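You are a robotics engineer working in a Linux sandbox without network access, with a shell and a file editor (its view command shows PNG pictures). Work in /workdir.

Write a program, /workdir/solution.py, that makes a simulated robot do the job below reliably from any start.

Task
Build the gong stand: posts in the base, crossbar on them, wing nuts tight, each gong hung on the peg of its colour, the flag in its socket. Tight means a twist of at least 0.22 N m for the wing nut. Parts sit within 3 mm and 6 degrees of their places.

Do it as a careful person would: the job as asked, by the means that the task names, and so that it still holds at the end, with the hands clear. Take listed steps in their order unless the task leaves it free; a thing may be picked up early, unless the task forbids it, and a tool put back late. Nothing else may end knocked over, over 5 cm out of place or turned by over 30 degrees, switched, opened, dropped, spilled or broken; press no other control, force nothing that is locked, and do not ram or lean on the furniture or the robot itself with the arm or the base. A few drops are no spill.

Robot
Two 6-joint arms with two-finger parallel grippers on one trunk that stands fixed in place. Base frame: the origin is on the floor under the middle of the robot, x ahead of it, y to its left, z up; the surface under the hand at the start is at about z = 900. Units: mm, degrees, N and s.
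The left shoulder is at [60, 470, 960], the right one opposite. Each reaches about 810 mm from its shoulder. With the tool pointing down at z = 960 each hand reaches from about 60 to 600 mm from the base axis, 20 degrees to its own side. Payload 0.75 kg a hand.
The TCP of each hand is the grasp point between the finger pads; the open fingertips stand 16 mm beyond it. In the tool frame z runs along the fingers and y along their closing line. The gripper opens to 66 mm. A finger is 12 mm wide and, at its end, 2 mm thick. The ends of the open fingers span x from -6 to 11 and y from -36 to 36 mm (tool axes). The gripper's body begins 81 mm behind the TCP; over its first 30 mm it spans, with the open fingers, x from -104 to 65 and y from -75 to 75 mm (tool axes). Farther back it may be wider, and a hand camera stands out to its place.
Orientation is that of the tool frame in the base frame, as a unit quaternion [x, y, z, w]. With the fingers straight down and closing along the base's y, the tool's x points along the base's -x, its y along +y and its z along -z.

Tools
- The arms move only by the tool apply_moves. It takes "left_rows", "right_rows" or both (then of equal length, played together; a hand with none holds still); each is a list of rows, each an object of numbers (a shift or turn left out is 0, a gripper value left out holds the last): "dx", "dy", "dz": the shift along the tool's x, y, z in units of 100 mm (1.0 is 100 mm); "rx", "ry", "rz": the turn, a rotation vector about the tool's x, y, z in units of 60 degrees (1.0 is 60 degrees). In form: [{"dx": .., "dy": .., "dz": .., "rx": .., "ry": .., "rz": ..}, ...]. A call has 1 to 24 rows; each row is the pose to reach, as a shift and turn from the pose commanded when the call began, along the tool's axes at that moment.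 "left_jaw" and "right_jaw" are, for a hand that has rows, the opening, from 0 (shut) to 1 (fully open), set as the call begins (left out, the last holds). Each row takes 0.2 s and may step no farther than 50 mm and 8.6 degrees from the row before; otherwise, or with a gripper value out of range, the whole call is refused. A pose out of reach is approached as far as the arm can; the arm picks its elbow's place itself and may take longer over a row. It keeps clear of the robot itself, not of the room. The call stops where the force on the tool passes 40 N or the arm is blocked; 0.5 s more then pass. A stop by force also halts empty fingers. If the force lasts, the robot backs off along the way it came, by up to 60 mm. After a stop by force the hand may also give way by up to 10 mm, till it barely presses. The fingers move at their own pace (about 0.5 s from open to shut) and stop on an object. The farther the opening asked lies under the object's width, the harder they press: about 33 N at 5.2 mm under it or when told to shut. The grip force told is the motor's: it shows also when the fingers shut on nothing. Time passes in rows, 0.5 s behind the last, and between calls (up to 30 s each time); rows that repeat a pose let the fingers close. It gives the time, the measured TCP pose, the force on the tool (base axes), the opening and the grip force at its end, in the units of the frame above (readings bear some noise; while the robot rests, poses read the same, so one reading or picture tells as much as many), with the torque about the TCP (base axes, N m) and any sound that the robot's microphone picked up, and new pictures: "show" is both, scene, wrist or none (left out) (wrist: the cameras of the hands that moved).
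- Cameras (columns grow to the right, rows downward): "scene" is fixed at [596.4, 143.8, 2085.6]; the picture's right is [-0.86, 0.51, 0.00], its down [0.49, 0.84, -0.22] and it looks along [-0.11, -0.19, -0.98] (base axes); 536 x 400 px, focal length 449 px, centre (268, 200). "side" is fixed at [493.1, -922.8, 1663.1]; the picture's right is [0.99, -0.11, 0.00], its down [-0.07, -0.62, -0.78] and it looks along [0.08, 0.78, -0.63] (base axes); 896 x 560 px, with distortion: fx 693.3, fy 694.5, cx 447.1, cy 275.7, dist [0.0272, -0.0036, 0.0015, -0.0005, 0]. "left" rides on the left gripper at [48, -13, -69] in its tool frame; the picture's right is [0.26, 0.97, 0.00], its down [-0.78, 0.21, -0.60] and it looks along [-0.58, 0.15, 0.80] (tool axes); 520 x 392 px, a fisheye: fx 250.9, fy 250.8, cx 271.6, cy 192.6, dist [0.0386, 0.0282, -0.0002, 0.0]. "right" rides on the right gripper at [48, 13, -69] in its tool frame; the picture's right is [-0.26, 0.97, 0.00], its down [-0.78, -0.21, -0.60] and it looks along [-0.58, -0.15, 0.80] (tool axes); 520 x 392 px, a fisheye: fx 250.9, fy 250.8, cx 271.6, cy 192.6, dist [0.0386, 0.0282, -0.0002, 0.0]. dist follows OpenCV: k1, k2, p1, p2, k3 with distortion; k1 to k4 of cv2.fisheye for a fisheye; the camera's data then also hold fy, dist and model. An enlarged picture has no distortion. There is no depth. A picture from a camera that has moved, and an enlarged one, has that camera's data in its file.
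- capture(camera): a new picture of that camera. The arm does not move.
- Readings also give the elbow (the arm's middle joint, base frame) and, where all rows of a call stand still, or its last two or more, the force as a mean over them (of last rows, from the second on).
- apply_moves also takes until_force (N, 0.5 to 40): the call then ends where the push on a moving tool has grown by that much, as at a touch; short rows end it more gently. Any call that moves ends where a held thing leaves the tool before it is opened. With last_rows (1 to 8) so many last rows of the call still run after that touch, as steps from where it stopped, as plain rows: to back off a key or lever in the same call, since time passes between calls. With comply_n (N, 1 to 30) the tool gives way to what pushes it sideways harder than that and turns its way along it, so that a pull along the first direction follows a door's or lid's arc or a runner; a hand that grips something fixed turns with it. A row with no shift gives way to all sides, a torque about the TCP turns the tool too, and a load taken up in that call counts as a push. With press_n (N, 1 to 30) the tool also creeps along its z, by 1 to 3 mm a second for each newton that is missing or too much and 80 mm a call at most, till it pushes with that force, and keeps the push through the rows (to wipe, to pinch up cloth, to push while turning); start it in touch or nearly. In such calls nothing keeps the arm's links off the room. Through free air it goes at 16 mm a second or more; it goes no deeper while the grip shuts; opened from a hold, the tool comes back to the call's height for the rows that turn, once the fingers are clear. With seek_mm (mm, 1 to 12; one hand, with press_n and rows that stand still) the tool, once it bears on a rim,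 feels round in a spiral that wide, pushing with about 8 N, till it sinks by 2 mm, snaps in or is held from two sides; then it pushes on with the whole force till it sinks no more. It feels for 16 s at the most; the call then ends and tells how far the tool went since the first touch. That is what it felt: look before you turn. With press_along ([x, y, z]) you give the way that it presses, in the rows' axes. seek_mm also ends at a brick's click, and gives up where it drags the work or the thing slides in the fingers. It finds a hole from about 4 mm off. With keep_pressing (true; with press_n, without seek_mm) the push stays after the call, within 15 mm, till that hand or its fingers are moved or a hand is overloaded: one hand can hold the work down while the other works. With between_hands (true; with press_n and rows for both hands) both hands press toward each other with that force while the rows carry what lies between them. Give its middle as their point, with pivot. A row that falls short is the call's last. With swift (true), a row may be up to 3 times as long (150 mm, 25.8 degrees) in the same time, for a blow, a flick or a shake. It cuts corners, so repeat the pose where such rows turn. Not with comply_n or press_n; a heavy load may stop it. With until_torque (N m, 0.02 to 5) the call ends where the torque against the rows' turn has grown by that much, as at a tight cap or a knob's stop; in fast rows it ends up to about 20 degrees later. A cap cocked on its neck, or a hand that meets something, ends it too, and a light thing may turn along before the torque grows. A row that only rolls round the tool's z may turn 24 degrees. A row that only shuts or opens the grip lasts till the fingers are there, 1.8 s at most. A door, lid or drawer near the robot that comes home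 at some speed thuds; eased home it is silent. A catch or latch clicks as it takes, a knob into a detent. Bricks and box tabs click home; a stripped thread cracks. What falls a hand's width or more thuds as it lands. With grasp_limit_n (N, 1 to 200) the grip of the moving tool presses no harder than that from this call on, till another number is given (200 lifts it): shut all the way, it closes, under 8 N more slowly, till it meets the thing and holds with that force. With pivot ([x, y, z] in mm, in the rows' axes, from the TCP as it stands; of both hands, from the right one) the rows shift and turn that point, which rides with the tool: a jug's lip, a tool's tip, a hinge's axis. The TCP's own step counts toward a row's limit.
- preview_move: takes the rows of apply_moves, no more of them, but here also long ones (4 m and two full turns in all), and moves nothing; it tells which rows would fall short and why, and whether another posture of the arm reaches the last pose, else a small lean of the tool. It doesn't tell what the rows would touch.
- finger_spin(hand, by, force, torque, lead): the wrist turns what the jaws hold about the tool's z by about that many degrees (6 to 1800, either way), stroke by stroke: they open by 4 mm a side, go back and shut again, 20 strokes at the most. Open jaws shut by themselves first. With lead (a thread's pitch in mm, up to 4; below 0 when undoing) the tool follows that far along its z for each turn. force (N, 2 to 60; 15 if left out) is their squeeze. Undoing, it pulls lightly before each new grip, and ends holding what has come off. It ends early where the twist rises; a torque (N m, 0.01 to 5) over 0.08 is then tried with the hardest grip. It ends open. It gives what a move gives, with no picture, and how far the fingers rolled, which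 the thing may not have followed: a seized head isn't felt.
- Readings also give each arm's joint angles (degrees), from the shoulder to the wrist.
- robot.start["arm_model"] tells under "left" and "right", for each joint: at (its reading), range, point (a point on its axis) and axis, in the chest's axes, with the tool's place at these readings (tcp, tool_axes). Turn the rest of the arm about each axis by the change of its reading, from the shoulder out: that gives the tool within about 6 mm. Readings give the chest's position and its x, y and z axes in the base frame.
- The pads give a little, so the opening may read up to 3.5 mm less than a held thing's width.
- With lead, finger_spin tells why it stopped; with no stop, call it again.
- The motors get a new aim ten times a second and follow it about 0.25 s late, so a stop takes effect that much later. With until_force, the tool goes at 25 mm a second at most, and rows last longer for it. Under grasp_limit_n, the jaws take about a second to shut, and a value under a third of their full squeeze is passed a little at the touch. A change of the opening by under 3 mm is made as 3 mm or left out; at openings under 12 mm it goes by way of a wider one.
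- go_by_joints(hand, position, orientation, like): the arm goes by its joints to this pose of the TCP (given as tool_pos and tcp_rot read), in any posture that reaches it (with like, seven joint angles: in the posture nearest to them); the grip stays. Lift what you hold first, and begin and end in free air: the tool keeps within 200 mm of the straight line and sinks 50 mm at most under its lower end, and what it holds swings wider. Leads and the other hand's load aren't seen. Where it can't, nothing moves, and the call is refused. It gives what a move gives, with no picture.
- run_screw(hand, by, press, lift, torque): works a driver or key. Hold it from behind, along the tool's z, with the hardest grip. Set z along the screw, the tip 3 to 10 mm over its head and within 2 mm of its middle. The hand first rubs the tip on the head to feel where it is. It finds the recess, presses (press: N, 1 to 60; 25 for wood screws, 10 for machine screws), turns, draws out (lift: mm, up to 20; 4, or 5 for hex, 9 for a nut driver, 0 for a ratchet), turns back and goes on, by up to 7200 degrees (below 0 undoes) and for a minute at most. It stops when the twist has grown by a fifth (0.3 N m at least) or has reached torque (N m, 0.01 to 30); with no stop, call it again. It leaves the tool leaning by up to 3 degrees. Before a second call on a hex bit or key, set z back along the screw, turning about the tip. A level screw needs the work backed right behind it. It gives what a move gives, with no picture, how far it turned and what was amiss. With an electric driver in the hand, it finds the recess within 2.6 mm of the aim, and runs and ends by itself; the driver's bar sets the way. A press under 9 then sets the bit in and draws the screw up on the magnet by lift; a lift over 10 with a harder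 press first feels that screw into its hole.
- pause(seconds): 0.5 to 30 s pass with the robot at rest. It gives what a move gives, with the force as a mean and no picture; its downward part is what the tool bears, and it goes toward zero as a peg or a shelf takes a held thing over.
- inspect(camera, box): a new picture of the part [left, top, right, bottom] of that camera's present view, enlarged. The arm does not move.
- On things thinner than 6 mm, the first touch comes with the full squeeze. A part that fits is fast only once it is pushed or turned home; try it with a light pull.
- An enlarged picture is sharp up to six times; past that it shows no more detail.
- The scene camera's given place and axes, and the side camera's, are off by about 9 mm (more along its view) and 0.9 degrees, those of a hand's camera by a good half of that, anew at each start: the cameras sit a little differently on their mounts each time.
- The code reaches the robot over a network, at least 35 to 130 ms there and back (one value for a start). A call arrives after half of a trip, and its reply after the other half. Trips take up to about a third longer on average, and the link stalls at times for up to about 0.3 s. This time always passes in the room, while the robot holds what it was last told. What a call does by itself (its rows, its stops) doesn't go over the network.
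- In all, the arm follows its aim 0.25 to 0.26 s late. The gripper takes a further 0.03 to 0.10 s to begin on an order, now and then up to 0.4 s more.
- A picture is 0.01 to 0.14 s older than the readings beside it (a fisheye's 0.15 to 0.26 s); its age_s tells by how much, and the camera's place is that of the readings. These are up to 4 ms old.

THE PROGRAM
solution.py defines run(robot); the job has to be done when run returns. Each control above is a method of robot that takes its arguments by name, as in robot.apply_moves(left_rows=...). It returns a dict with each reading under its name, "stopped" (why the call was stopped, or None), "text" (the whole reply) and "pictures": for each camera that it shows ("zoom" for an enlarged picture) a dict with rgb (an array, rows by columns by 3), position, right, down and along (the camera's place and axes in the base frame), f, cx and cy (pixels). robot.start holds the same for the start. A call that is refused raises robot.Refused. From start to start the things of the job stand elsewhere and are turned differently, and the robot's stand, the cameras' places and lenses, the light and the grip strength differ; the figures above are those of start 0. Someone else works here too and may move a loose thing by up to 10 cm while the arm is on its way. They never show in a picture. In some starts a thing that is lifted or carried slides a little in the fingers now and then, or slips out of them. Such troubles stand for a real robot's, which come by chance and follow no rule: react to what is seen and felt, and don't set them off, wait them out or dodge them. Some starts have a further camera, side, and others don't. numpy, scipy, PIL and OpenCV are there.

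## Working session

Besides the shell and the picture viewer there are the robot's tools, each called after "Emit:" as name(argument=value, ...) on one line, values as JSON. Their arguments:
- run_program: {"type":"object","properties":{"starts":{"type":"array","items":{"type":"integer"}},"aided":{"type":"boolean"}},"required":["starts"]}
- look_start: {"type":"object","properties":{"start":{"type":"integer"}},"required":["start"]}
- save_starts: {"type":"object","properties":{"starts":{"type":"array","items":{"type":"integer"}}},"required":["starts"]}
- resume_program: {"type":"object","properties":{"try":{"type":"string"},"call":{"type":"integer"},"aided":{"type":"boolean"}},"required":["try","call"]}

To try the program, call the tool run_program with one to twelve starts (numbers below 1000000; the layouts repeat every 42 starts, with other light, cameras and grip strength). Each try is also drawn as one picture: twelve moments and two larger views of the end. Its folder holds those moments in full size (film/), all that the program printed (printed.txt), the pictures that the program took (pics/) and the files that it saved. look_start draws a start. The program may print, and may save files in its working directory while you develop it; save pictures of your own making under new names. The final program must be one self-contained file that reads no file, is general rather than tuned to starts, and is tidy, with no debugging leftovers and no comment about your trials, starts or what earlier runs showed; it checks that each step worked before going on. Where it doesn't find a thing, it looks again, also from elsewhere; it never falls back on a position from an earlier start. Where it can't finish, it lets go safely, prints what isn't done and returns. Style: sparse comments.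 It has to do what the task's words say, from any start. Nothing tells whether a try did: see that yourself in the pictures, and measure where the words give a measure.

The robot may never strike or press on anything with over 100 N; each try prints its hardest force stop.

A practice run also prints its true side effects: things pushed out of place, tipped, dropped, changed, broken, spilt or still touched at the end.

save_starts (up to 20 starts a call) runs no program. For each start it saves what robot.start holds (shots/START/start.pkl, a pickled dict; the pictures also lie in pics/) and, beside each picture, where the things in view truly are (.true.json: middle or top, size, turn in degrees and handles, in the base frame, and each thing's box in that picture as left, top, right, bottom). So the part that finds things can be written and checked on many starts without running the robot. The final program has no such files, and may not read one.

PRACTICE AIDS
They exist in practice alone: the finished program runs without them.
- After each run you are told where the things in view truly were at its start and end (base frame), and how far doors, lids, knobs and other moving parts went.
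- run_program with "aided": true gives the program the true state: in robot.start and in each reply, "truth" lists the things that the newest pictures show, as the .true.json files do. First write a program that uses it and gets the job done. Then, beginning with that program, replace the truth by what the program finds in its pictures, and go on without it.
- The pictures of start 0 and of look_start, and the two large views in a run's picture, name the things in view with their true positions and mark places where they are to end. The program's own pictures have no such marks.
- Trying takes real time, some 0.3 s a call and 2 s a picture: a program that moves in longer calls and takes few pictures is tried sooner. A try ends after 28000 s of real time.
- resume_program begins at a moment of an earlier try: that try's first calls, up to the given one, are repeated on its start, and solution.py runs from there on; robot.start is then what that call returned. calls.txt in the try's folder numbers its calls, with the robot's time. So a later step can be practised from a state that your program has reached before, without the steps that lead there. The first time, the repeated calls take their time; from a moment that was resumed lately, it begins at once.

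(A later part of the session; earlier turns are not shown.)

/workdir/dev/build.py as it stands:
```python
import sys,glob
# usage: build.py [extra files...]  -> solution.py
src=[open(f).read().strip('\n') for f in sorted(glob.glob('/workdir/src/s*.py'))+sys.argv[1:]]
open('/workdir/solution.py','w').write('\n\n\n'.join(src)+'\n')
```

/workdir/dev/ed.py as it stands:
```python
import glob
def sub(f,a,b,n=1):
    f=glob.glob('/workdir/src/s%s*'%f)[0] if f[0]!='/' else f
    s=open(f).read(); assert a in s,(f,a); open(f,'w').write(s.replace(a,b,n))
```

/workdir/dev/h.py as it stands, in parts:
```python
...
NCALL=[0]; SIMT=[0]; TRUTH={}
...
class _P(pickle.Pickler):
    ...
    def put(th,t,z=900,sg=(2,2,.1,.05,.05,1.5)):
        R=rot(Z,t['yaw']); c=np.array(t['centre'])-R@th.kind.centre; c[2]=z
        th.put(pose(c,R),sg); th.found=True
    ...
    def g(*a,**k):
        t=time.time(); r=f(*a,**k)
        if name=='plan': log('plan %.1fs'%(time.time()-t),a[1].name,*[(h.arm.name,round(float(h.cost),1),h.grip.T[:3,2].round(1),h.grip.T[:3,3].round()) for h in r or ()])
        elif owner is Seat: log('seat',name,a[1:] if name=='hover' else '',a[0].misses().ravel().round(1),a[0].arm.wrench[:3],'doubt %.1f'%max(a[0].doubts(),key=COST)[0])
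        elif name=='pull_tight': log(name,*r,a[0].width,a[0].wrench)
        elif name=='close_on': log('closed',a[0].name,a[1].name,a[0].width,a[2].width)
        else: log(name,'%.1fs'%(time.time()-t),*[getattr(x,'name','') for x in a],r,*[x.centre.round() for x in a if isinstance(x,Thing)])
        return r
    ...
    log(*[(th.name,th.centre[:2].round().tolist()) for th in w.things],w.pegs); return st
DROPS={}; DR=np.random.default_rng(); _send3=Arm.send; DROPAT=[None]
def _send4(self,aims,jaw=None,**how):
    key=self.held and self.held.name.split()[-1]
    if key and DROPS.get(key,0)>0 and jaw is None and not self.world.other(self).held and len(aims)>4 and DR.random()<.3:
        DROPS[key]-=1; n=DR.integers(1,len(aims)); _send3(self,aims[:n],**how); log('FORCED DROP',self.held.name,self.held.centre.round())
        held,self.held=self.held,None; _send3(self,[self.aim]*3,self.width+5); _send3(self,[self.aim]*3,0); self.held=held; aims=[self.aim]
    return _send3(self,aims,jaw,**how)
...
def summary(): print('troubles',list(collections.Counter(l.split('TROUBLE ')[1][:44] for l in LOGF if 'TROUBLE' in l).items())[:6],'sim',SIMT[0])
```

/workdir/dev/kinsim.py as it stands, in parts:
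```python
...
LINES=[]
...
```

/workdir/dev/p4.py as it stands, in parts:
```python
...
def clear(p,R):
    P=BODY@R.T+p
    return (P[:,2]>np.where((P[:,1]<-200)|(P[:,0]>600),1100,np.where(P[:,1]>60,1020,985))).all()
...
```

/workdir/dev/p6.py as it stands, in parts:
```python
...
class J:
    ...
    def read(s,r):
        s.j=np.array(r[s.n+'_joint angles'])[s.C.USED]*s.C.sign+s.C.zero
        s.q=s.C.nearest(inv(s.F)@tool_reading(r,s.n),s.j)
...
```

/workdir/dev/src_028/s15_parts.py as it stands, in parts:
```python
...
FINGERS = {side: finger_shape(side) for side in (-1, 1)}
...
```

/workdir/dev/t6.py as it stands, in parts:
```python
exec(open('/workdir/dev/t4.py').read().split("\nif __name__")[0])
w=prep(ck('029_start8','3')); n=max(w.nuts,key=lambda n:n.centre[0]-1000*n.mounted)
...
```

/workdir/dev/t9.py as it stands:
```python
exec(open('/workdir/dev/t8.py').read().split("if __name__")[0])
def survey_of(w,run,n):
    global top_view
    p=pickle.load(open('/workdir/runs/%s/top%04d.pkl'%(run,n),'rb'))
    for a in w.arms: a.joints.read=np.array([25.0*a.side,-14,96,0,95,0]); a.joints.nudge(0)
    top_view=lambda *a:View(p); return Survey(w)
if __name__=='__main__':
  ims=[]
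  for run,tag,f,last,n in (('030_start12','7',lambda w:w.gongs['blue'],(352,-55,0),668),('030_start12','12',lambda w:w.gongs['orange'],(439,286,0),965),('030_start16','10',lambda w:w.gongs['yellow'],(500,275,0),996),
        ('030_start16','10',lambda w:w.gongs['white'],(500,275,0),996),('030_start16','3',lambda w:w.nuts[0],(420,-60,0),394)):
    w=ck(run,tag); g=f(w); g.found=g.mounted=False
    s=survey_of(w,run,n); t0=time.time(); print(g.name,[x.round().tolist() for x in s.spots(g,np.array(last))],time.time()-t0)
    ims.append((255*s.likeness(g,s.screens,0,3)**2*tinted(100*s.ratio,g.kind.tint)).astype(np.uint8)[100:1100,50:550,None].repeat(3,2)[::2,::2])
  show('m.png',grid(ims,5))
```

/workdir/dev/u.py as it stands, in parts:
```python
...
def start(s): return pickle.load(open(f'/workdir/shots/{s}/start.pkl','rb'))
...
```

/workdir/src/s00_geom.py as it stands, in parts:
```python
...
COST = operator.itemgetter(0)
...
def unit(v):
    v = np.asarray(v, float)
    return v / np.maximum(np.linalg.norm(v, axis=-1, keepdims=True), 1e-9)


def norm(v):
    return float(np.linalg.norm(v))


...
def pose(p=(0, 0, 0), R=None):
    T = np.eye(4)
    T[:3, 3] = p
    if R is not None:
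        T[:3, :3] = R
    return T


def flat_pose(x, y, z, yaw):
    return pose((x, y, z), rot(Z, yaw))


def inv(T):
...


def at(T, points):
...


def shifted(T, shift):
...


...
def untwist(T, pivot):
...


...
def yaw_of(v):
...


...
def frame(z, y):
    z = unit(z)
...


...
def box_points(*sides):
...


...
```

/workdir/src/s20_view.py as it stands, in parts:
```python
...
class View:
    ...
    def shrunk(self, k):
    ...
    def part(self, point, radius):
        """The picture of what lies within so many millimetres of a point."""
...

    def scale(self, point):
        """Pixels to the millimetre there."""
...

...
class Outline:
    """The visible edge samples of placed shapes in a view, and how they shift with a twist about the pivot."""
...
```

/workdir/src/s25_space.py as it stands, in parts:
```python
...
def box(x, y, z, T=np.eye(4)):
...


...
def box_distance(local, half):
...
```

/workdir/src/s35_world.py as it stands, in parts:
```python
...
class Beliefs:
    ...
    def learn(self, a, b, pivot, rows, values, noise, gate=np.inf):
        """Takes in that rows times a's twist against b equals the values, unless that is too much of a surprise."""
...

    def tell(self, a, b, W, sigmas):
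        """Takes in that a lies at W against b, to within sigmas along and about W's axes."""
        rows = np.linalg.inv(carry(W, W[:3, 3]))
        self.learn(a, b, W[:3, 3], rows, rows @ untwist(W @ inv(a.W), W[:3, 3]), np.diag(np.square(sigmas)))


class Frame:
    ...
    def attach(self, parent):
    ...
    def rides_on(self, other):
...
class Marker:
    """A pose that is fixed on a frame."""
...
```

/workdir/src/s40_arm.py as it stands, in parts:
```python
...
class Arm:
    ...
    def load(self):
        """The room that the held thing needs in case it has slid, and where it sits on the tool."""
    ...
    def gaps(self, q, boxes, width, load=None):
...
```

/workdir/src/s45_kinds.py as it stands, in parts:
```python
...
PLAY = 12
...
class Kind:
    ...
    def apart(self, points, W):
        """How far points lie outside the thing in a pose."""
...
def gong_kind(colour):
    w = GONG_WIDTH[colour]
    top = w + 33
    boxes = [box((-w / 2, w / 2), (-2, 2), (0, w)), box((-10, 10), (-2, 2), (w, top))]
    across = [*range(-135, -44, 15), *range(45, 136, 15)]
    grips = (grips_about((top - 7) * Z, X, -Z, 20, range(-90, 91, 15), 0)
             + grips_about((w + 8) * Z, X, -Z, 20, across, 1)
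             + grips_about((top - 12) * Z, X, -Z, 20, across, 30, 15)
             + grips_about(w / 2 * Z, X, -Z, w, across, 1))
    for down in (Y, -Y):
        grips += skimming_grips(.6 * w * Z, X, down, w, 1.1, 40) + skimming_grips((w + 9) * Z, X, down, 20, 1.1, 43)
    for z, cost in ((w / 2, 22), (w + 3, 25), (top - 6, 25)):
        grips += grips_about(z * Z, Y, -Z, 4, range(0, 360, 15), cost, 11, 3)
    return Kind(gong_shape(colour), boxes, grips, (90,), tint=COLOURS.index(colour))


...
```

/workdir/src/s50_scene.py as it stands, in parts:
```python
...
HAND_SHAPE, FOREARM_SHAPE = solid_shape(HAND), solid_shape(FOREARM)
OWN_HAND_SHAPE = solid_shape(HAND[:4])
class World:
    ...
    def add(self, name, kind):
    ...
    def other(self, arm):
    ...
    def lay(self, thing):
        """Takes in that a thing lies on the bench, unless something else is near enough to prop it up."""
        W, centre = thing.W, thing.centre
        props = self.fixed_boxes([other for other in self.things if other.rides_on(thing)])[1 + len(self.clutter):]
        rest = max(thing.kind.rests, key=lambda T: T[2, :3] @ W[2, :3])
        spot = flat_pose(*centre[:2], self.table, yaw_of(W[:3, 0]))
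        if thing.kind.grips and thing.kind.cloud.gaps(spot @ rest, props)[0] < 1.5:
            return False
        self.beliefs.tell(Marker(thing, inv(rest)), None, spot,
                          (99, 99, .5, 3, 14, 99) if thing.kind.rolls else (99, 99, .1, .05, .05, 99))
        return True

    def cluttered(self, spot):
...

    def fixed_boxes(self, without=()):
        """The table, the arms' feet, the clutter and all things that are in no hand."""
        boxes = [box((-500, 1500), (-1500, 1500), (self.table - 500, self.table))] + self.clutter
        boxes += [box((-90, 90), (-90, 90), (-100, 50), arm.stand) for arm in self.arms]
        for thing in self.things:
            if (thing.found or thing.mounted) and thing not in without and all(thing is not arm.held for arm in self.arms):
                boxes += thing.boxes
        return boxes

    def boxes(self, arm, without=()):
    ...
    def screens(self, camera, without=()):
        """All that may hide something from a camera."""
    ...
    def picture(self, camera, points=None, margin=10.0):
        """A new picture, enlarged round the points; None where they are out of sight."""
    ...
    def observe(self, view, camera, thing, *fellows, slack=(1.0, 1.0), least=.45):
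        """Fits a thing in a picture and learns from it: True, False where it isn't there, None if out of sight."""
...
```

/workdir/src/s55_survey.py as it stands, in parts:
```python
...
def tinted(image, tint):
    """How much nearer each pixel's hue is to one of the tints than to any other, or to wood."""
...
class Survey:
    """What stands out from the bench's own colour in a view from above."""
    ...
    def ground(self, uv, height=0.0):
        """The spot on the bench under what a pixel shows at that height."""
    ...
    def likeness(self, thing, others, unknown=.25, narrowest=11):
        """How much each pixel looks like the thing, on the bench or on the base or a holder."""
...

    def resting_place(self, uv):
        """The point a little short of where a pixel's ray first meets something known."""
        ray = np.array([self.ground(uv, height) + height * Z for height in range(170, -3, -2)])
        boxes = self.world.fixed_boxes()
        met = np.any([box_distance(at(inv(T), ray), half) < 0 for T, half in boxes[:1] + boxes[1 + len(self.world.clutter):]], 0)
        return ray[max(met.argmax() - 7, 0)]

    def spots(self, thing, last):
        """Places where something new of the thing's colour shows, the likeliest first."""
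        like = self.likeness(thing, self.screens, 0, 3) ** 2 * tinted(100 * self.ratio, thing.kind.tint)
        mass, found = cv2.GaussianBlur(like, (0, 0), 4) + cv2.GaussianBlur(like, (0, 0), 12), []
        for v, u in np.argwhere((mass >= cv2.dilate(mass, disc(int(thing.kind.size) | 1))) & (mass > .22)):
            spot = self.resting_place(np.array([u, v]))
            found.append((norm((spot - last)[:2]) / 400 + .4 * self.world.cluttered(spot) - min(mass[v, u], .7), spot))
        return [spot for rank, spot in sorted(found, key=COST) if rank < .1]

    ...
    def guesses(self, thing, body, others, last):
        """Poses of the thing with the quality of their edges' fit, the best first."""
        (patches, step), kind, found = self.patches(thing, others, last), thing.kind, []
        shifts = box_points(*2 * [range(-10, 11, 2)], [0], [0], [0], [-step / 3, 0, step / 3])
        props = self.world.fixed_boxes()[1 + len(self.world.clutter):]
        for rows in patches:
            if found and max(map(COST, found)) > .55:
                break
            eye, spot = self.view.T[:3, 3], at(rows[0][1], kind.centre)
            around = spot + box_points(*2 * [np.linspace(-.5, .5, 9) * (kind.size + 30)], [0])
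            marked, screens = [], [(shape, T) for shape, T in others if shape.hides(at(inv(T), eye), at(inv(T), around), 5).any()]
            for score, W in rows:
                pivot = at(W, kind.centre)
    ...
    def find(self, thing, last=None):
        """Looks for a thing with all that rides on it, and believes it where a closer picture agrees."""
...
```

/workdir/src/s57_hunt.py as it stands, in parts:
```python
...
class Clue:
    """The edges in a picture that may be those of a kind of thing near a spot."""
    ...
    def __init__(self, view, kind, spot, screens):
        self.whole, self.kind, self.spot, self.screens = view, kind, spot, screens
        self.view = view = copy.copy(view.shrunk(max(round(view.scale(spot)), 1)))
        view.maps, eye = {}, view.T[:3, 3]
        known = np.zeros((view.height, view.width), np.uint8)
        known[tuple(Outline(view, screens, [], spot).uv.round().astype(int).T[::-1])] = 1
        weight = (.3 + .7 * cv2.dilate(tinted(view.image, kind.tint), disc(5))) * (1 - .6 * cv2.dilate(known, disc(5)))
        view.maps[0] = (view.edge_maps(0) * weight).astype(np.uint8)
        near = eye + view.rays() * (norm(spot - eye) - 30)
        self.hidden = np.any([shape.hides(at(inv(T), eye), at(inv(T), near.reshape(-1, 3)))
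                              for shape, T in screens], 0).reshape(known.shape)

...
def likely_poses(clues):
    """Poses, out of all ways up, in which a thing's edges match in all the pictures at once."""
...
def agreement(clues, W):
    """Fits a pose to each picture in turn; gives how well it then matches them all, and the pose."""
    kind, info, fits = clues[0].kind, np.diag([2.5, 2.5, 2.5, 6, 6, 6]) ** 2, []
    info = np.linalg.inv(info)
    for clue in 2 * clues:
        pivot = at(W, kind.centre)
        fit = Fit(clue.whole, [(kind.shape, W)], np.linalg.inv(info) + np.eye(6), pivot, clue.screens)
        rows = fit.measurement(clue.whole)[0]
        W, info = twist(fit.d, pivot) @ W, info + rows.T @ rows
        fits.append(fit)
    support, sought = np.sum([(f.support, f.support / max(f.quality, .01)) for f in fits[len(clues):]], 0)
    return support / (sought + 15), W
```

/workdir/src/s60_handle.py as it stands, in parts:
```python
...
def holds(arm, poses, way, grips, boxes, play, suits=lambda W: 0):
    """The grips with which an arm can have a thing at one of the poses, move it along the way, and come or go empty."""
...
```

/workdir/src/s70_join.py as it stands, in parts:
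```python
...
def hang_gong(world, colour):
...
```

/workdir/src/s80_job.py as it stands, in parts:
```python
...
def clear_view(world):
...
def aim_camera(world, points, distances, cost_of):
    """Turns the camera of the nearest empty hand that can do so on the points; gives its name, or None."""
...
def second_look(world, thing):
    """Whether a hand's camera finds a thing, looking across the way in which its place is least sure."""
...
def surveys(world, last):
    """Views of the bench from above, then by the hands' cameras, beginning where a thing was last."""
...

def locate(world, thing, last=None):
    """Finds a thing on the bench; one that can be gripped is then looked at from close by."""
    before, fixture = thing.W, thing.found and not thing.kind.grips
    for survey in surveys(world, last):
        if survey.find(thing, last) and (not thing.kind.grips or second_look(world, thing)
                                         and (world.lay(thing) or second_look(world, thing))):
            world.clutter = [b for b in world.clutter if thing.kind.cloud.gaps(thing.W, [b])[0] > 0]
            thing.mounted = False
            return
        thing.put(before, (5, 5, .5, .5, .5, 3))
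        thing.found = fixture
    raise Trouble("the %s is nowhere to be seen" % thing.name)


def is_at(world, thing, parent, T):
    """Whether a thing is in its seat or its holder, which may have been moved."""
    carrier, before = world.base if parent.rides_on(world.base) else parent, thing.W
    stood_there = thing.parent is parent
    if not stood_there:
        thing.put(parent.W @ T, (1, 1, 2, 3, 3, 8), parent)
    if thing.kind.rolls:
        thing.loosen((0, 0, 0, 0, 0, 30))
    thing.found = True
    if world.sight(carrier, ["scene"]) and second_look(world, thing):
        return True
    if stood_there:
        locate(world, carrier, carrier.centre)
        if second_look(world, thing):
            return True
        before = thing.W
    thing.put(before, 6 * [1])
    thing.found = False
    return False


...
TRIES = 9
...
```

View /workdir/pics/m.png

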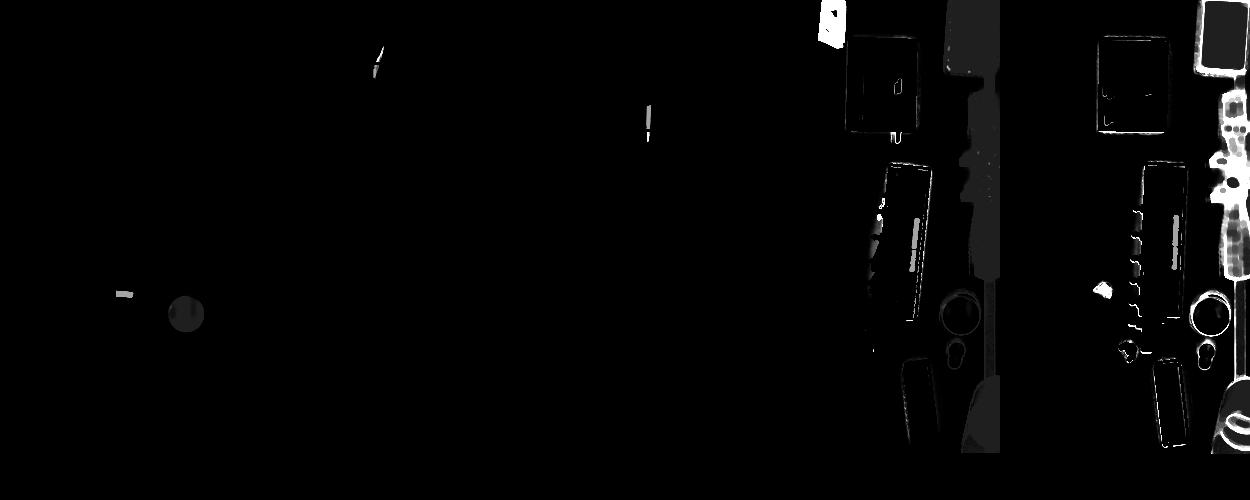

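```bash
cd /workdir/dev; export OMP_NUM_THREADS=1; cat > /tmp/e.py <<'E'
from ed import sub
sub('55','''        like = self.likeness(thing, self.screens, 0, 3) ** 2 * tinted(100 * self.ratio, thing.kind.tint)
''','''        like = self.likeness(thing, self.screens, 0, 3) ** 2 * tinted(100 * self.ratio, thing.kind.tint)
        like = cv2.morphologyEx(like, cv2.MORPH_OPEN, np.ones((3, 3)))
''')
sub('55',"(mass > .22)","(mass > .2)")
sub('55','''    def resting_place(self, uv):
        """The point a little short of where a pixel's ray first meets something known."""
        ray = np.array([self.ground(uv, height) + height * Z for height in range(170, -3, -2)])
        boxes = self.world.fixed_boxes()
        met = np.any([box_distance(at(inv(T), ray), half) < 0 for T, half in boxes[:1] + boxes[1 + len(self.world.clutter):]], 0)
        return ray[max(met.argmax() - 7, 0)]

''','')
sub('55','''            spot = self.resting_place(np.array([u, v]))
''','''            spot = self.world.landing(self.ground(np.array([u, v]), 170) + 170 * Z, self.ground(np.array([u, v])), 12)
''')
sub('55',"props = self.world.fixed_boxes()[1 + len(self.world.clutter):]","props = self.world.props()")
sub('50','''        """Takes in that a thing lies on the bench, unless something else is near enough to prop it up."""
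        W, centre = thing.W, thing.centre
        props = self.fixed_boxes([other for other in self.things if other.rides_on(thing)])[1 + len(self.clutter):]
        rest = max(thing.kind.rests, key=lambda T: T[2, :3] @ W[2, :3])
        spot = flat_pose(*centre[:2], self.table, yaw_of(W[:3, 0]))
        if thing.kind.grips and thing.kind.cloud.gaps(spot @ rest, props)[0] < 1.5:
            return False
        self.beliefs.tell(Marker(thing, inv(rest)), None, spot,
                          (99, 99, .5, 3, 14, 99) if thing.kind.rolls else (99, 99, .1, .05, .05, 99))
        return True
''','''        """Takes in that a thing rests level on what is under it, unless it looks otherwise or may be propped up."""
        W, centre, loose = thing.W, thing.centre, bool(thing.kind.grips)
        props = self.props([other for other in self.things if other.rides_on(thing)]) if loose else []
        floor = max([self.table] + [T[2, 3] + half[2] for T, half in props if T[2, 3] < centre[2]
                                    and (np.abs(at(inv(T), centre)) < half)[:2].all()])
        rest = max(thing.kind.rests, key=lambda T: T[2, :3] @ W[2, :3])
        spot = flat_pose(*centre[:2], floor, yaw_of(W[:3, 0]))
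        if thing.kind.cloud.gaps(shifted(spot @ rest, 2 * Z), props)[0] < 1.5:
            return False
        sigmas = (99, 99, .5, 3, 14, 99) if thing.kind.rolls else (99, 99, .1, .05, .05, 99)
        return self.beliefs.tell(Marker(thing, inv(rest)), None, spot, sigmas, 25 if loose else np.inf)

    def landing(self, high, low, short):
        """The point so much short of where a line down to the bench first meets something known."""
        line = np.linspace(high, low, 100)
        met = np.any([box_distance(at(inv(T), line), half) < 0 for T, half in self.props()], 0)
        return line[met.argmax() if met.any() else -1] + short * unit(high - low)
''')
sub('50','''    def fixed_boxes(self, without=()):
        """The table, the arms' feet, the clutter and all things that are in no hand."""
        boxes = [box((-500, 1500), (-1500, 1500), (self.table - 500, self.table))] + self.clutter
        boxes += [box((-90, 90), (-90, 90), (-100, 50), arm.stand) for arm in self.arms]
        for thing in self.things:
            if (thing.found or thing.mounted) and thing not in without and all(thing is not arm.held for arm in self.arms):
                boxes += thing.boxes
        return boxes
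''','''    def props(self, without=()):
        """The arms' feet and all things that are in no hand."""
        boxes = [box((-90, 90), (-90, 90), (-100, 50), arm.stand) for arm in self.arms]
        for thing in self.things:
            if (thing.found or thing.mounted) and thing not in without and all(thing is not arm.held for arm in self.arms):
                boxes += thing.boxes
        return boxes

    def fixed_boxes(self, without=()):
        return [box((-500, 1500), (-1500, 1500), (self.table - 500, self.table))] + self.clutter + self.props(without)
''')
sub('35','''    def tell(self, a, b, W, sigmas):''','''    def tell(self, a, b, W, sigmas, gate=np.inf):''')
sub('35','''        self.learn(a, b, W[:3, 3], rows, rows @ untwist(W @ inv(a.W), W[:3, 3]), np.diag(np.square(sigmas)))''',
'''        return self.learn(a, b, W[:3, 3], rows, rows @ untwist(W @ inv(a.W), W[:3, 3]), np.diag(np.square(sigmas)), gate)''')
sub('57','''        self.whole, self.kind, self.spot, self.screens = view, kind, spot, screens
        self.view = view = copy.copy(view.shrunk(max(round(view.scale(spot)), 1)))
''','''        self.whole, self.kind, self.spot, self.screens = view.part(spot, kind.size / 2 + 40), kind, spot, screens
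        self.view = view = copy.copy(self.whole.shrunk(max(round(view.scale(spot)), 1)))
''')
sub('57','''    kind, info, fits = clues[0].kind, np.diag([2.5, 2.5, 2.5, 6, 6, 6]) ** 2, []
    info = np.linalg.inv(info)
''','''    kind, info, fits = clues[0].kind, np.diag(np.repeat((2.5, 6), 3) ** -2), []
''')
sub('80','''def locate(world, thing, last=None):
    """Finds a thing on the bench; one that can be gripped is then looked at from close by."""
    before, fixture = thing.W, thing.found and not thing.kind.grips
    for survey in surveys(world, last):
        if survey.find(thing, last) and (not thing.kind.grips or second_look(world, thing)
                                         and (world.lay(thing) or second_look(world, thing))):
''','''def hunt(world, thing, clue):
    """Looks at a spot from two more sides, and believes the thing there if one pose of it fits all the pictures."""
    kind, spot, clues, side = thing.kind, clue.spot, [clue], 0 * Z
    for _ in range(2):
        camera = aim_camera(world, spot + box_points((-20, 0, 20), (-20, 0, 20), (0, 12)), np.add((160, 240), kind.size / 2),
                            lambda ways, _: 8 * (ways[:, 2] - .6) ** 2 + 6 * np.abs(ways @ side))
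        view = camera and world.picture(camera, spot[None], kind.size / 2 + 35)
        if not view or view.dist is not None:
            return False
        clues.append(Clue(view, kind, spot, world.screens(camera)))
        side = unit((view.T[:3, 3] - spot) * (1, 1, 0))
    quality, W = best_pose(clues, world.table)
    twins = [other for other in world.things if other.found and other.kind is kind]
    if quality < .4 or any(kind.apart(twin.centre[None], W) < 3 for twin in twins):
        return False
    thing.put(W, (1.5, 1.5, 1.5, 3, 3, 3), world.cameras[camera], pose(at(W, kind.centre)))
    thing.attach(None)
    thing.found = True
    return world.observe(view, camera, thing) is not False


def sightings(world, thing, last):
    """Tries one likely place for a thing after another; yields whether it seems to be there."""
    tried = []
    for survey in surveys(world, last):
        if last is None or thing.kind.size > 150:
            yield survey.find(thing, last)
            continue
        spots = [spot for spot in survey.spots(thing, last) if all(norm(spot - old) > 25 for old in tried)][:3]
        tried += spots
        for clue in [Clue(survey.view, thing.kind, spot, survey.screens) for spot in spots]:
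            yield hunt(world, thing, clue)


def locate(world, thing, last=None):
    """Finds a thing on the bench; one that can be gripped is then looked at from close by."""
    before, fixture = thing.W, thing.found and not thing.kind.grips
    thing.found = False
    for seen in sightings(world, thing, last):
        if seen and (not thing.kind.grips or second_look(world, thing) and (world.lay(thing) or second_look(world, thing))):
''')
sub('80','''        thing.put(before, (5, 5, .5, .5, .5, 3))
        thing.found = fixture
''','''        thing.put(before, (5, 5, .5, .5, .5, 3))
        thing.found = fixture
''')
sub('80','''    thing.found = False
    for seen in''','''    thing.found = fixture
    for seen in''')
s=open('/workdir/src/s57_hunt.py').read()
s+='''

def best_pose(clues, table):
    found = [agreement(clues, W) for W in likely_poses(clues)]
    return max(((quality + min(at(W, clues[0].kind.points)[:, 2].min() - table + 3, 0) / 30, W) for quality, W in found), key=COST)
'''
open('/workdir/src/s57_hunt.py','w').write(s)
h=open('h.py').read()
h+='''
_bp=best_pose; WORLD=[None]
def best_pose(clues,table):
    t=time.time(); q,W=_bp(clues,table); ims=[]
    for c in clues:
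        v=c.whole; k=300/max(v.width,v.height); im=cv2.resize(v.rgb,None,fx=k,fy=k,interpolation=cv2.INTER_CUBIC)[:,:,::-1].copy()
        for p in Outline(v,[(c.kind.shape,W)],c.screens,c.spot).uv: cv2.circle(im,tuple(int(x*16) for x in (p+.5)*k),10,(0,255,0),-1,cv2.LINE_AA,4)
        ims.append(cv2.copyMakeBorder(im[:300,:300],0,300-min(len(im),300),0,300-min(im.shape[1],300),0))
    im=np.hstack(ims); cv2.putText(im,'%.2f'%q,(4,20),0,.6,(0,255,255),2); cv2.imwrite('h%04d.jpg'%NCALL[0],im)
    if WORLD[0]:
        w=WORLD[0]; ids={id(t.kind.shape):i for i,t in enumerate(w.things)}; ids.update({id(FINGERS[1]):'f1',id(FINGERS[-1]):'f-1',id(HAND_SHAPE):'h',id(FOREARM_SHAPE):'a',id(OWN_HAND_SHAPE):'o'})
        pickle.dump([dict(rgb=c.whole.rgb.copy(),T=c.whole.T,focal=c.whole.focal,centre=c.whole.centre,spot=c.spot,kind=ids[id(c.kind.shape)],screens=[(ids[id(a)],b) for a,b in c.screens],q=q,W=W) for c in clues],open('h%04d.pkl'%NCALL[0],'wb'))
    log('HUNT %.2f %.0fs'%(q,time.time()-t),clues[0].spot.round(),at(W,clues[0].kind.centre).round(),W[2,:3].round(1)); return q,W
_spots=Survey.spots
def _spots2(s,thing,last):
    r=_spots(s,thing,last); WORLD[0]=s.world; log('spots',s.camera,thing.name,last.round(),[x.round().tolist() for x in r[:4]]); return r
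Survey.spots=_spots2
'''
open('h.py','w').write(h)
E
PYTHONPATH=. python3 /tmp/e.py; cat > m2.py <<'E'
_run=run
PLANS={}
SKIP=[]
_st2=stages_of
def stages_of(w):
    return [s for k,s in enumerate(_st2(w)) if k not in SKIP]
@guarded
def run(robot):
    global TRIES
    key=np.round(robot.start['left_tool_pos'],1).tolist()
    for s,p in PLANS.items():
        if np.round(pickle.load(open('/workdir/shots/%d/start.pkl'%s,'rb'))['left_tool_pos'],1).tolist()==key: SKIP[:]=p.pop('skip',()); DROPS.update(p); print('drops',s,p); TRIES=5
    _run(robot); summary()
E
python3 t9.py; cat > t10.py <<'E'
exec(open('/workdir/dev/t4.py').read().split("\nif __name__")[0])
log=lambda *a:LINES.append(' '.join(map(str,a)))
for run,tag,col,c,y,z in (('030_start12','7','blue',(442,-81,920),(0.09,1,0),(1,-.09,-.05)),('030_start12','12','orange',(465,376,928),(-.97,.23,0),(.18,.76,-.63)),('030_start16','10','yellow',(504,259,926),(-1,.03,0),(-.03,-1,.08))):
    w=ck(run,tag); g=w.gongs[col]; R=frame(z,np.array(y)); g.put(pose(c-R@g.kind.centre,R),6*[.5]); g.found=True; g.mounted=False
    for a in w.arms: a.held=None
    clear_view(w); LINES.clear(); t0=time.time()
    print(col,len(g.kind.grips),[len(holds(a,[g.W],35*Z,g.kind.grips,w.fixed_boxes([g]),PLAY)) for a in w.arms])
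    try: hang_gong(w,col)
    except Trouble as e: print(repr(e))
    print([l[:40] for l in LINES if l[:4] in('plan','RAKE','pass','put_')],time.time()-t0)
E
python3 t10.py
```

```text
spots scene blue gong [352 -55   0] [[452.0, -82.0, 918.0]]
blue gong [[452.0, -82.0, 918.0]] 0.6531667709350586
spots scene orange gong [439 286   0] [[459.0, 383.0, 912.0]]
orange gong [[459.0, 383.0, 912.0]] 0.6705281734466553
spots scene yellow gong [500 275   0] [[501.0, 271.0, 927.0]]
yellow gong [[501.0, 271.0, 927.0]] 0.7318012714385986
spots scene white gong [500 275   0] [[488.0, 235.0, 912.0], [460.0, 69.0, 911.0], [368.0, 445.0, 911.0], [534.0, 48.0, 918.0]]
white gong [[488.0, 235.0, 912.0], [460.0, 69.0, 911.0], [368.0, 445.0, 911.0], [534.0, 48.0, 918.0], [423.0, 540.0, 912.0], [513.0, 177.0, 911.0]] 0.8660366535186768
spots scene wing nut [420 -60   0] [[411.0, -74.0, 911.0], [552.0, -12.0, 918.0], [553.0, 35.0, 918.0], [472.0, -19.0, 911.0]]
wing nut [[411.0, -74.0, 911.0], [552.0, -12.0, 918.0], [553.0, 35.0, 918.0], [472.0, -19.0, 911.0], [471.0, -63.0, 911.0], [470.0, -105.0, 911.0], [463.0, -146.0, 910.0], [474.0, 28.0, 911.0], [491.0, -199.0, 910.0], [461.0, -176.0, 910.0], [542.0, -129.0, 911.0], [483.0, 76.0, 911.0]] 0.7167527675628662
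blue 290 [2, 2]
["plan 0.9s blue gong ('left', 37.5, array", "plan 0.6s blue gong ('left', 0.0, array(", 'pass_to 3.6s right  blue gong None [350.', "plan 0.5s blue gong ('right', 0.0, array"] 6.878295183181763
orange 272 [30, 0]
["plan 0.8s orange gong ('left', 24.8, arr", "plan 0.7s orange gong ('left', 0.0, arra", 'pass_to 0.7s right  orange gong None [ 3', "plan 0.7s orange gong ('right', 0.0, arr"] 3.189039707183838
yellow 272 [15, 0]
["plan 0.7s yellow gong ('left', 26.9, arr", "plan 0.6s yellow gong ('left', 0.0, arra", 'pass_to 0.3s right  yellow gong None [41', "plan 0.5s yellow gong ('right', 0.0, arr", 'pass_to 0.6s left  yellow gong None [ 40', "plan 0.5s yellow gong ('left', 0.0, arra"] 4.219458818435669
```

```bash
cd /workdir/dev; export OMP_NUM_THREADS=1; cat > /tmp/e.py <<'E'
from ed import sub
sub('45',"((w / 2, 22), (w + 3, 25), (top - 6, 25))","((w / 2, 40), (w + 3, 43), (top - 6, 43))")
h=open('h.py').read()
h=h.replace("if key and DROPS.get(key,0)>0 and jaw is None and not self.world.other(self).held and len(aims)>4 and DR.random()<.3:\n        DROPS[key]-=1; n=",
"if key and DROPS.get(key,0)>DROPPED[id(self.held)] and jaw is None and not self.world.other(self).held and len(aims)>4 and DR.random()<(.55 if len(aims)>11 else .22):\n        DROPPED[id(self.held)]+=1; n=")
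h=h.replace("DROPS={}; DR=","DROPPED=collections.Counter(); DROPS={}; DR=")
open('h.py','w').write(h)
E
PYTHONPATH=. python3 /tmp/e.py; grep -c DROPPED h.py
A="dict(skip=(2,3),gong=1,flag=2)"; B="dict(skip=(3,),post=1,nut=2,gong=1,flag=1)"
sed "s/^PLANS={}/PLANS={21:$A,22:$A,23:$A,24:$A,25:$B,26:$B,27:$B,28:$B}/" m2.py > /tmp/m2.py; python3 build.py h.py /tmp/m2.py; python3 -m py_compile ../solution.py; rm -f ../runs/030_start1[26]/top*.jpg
```

```text
3
```

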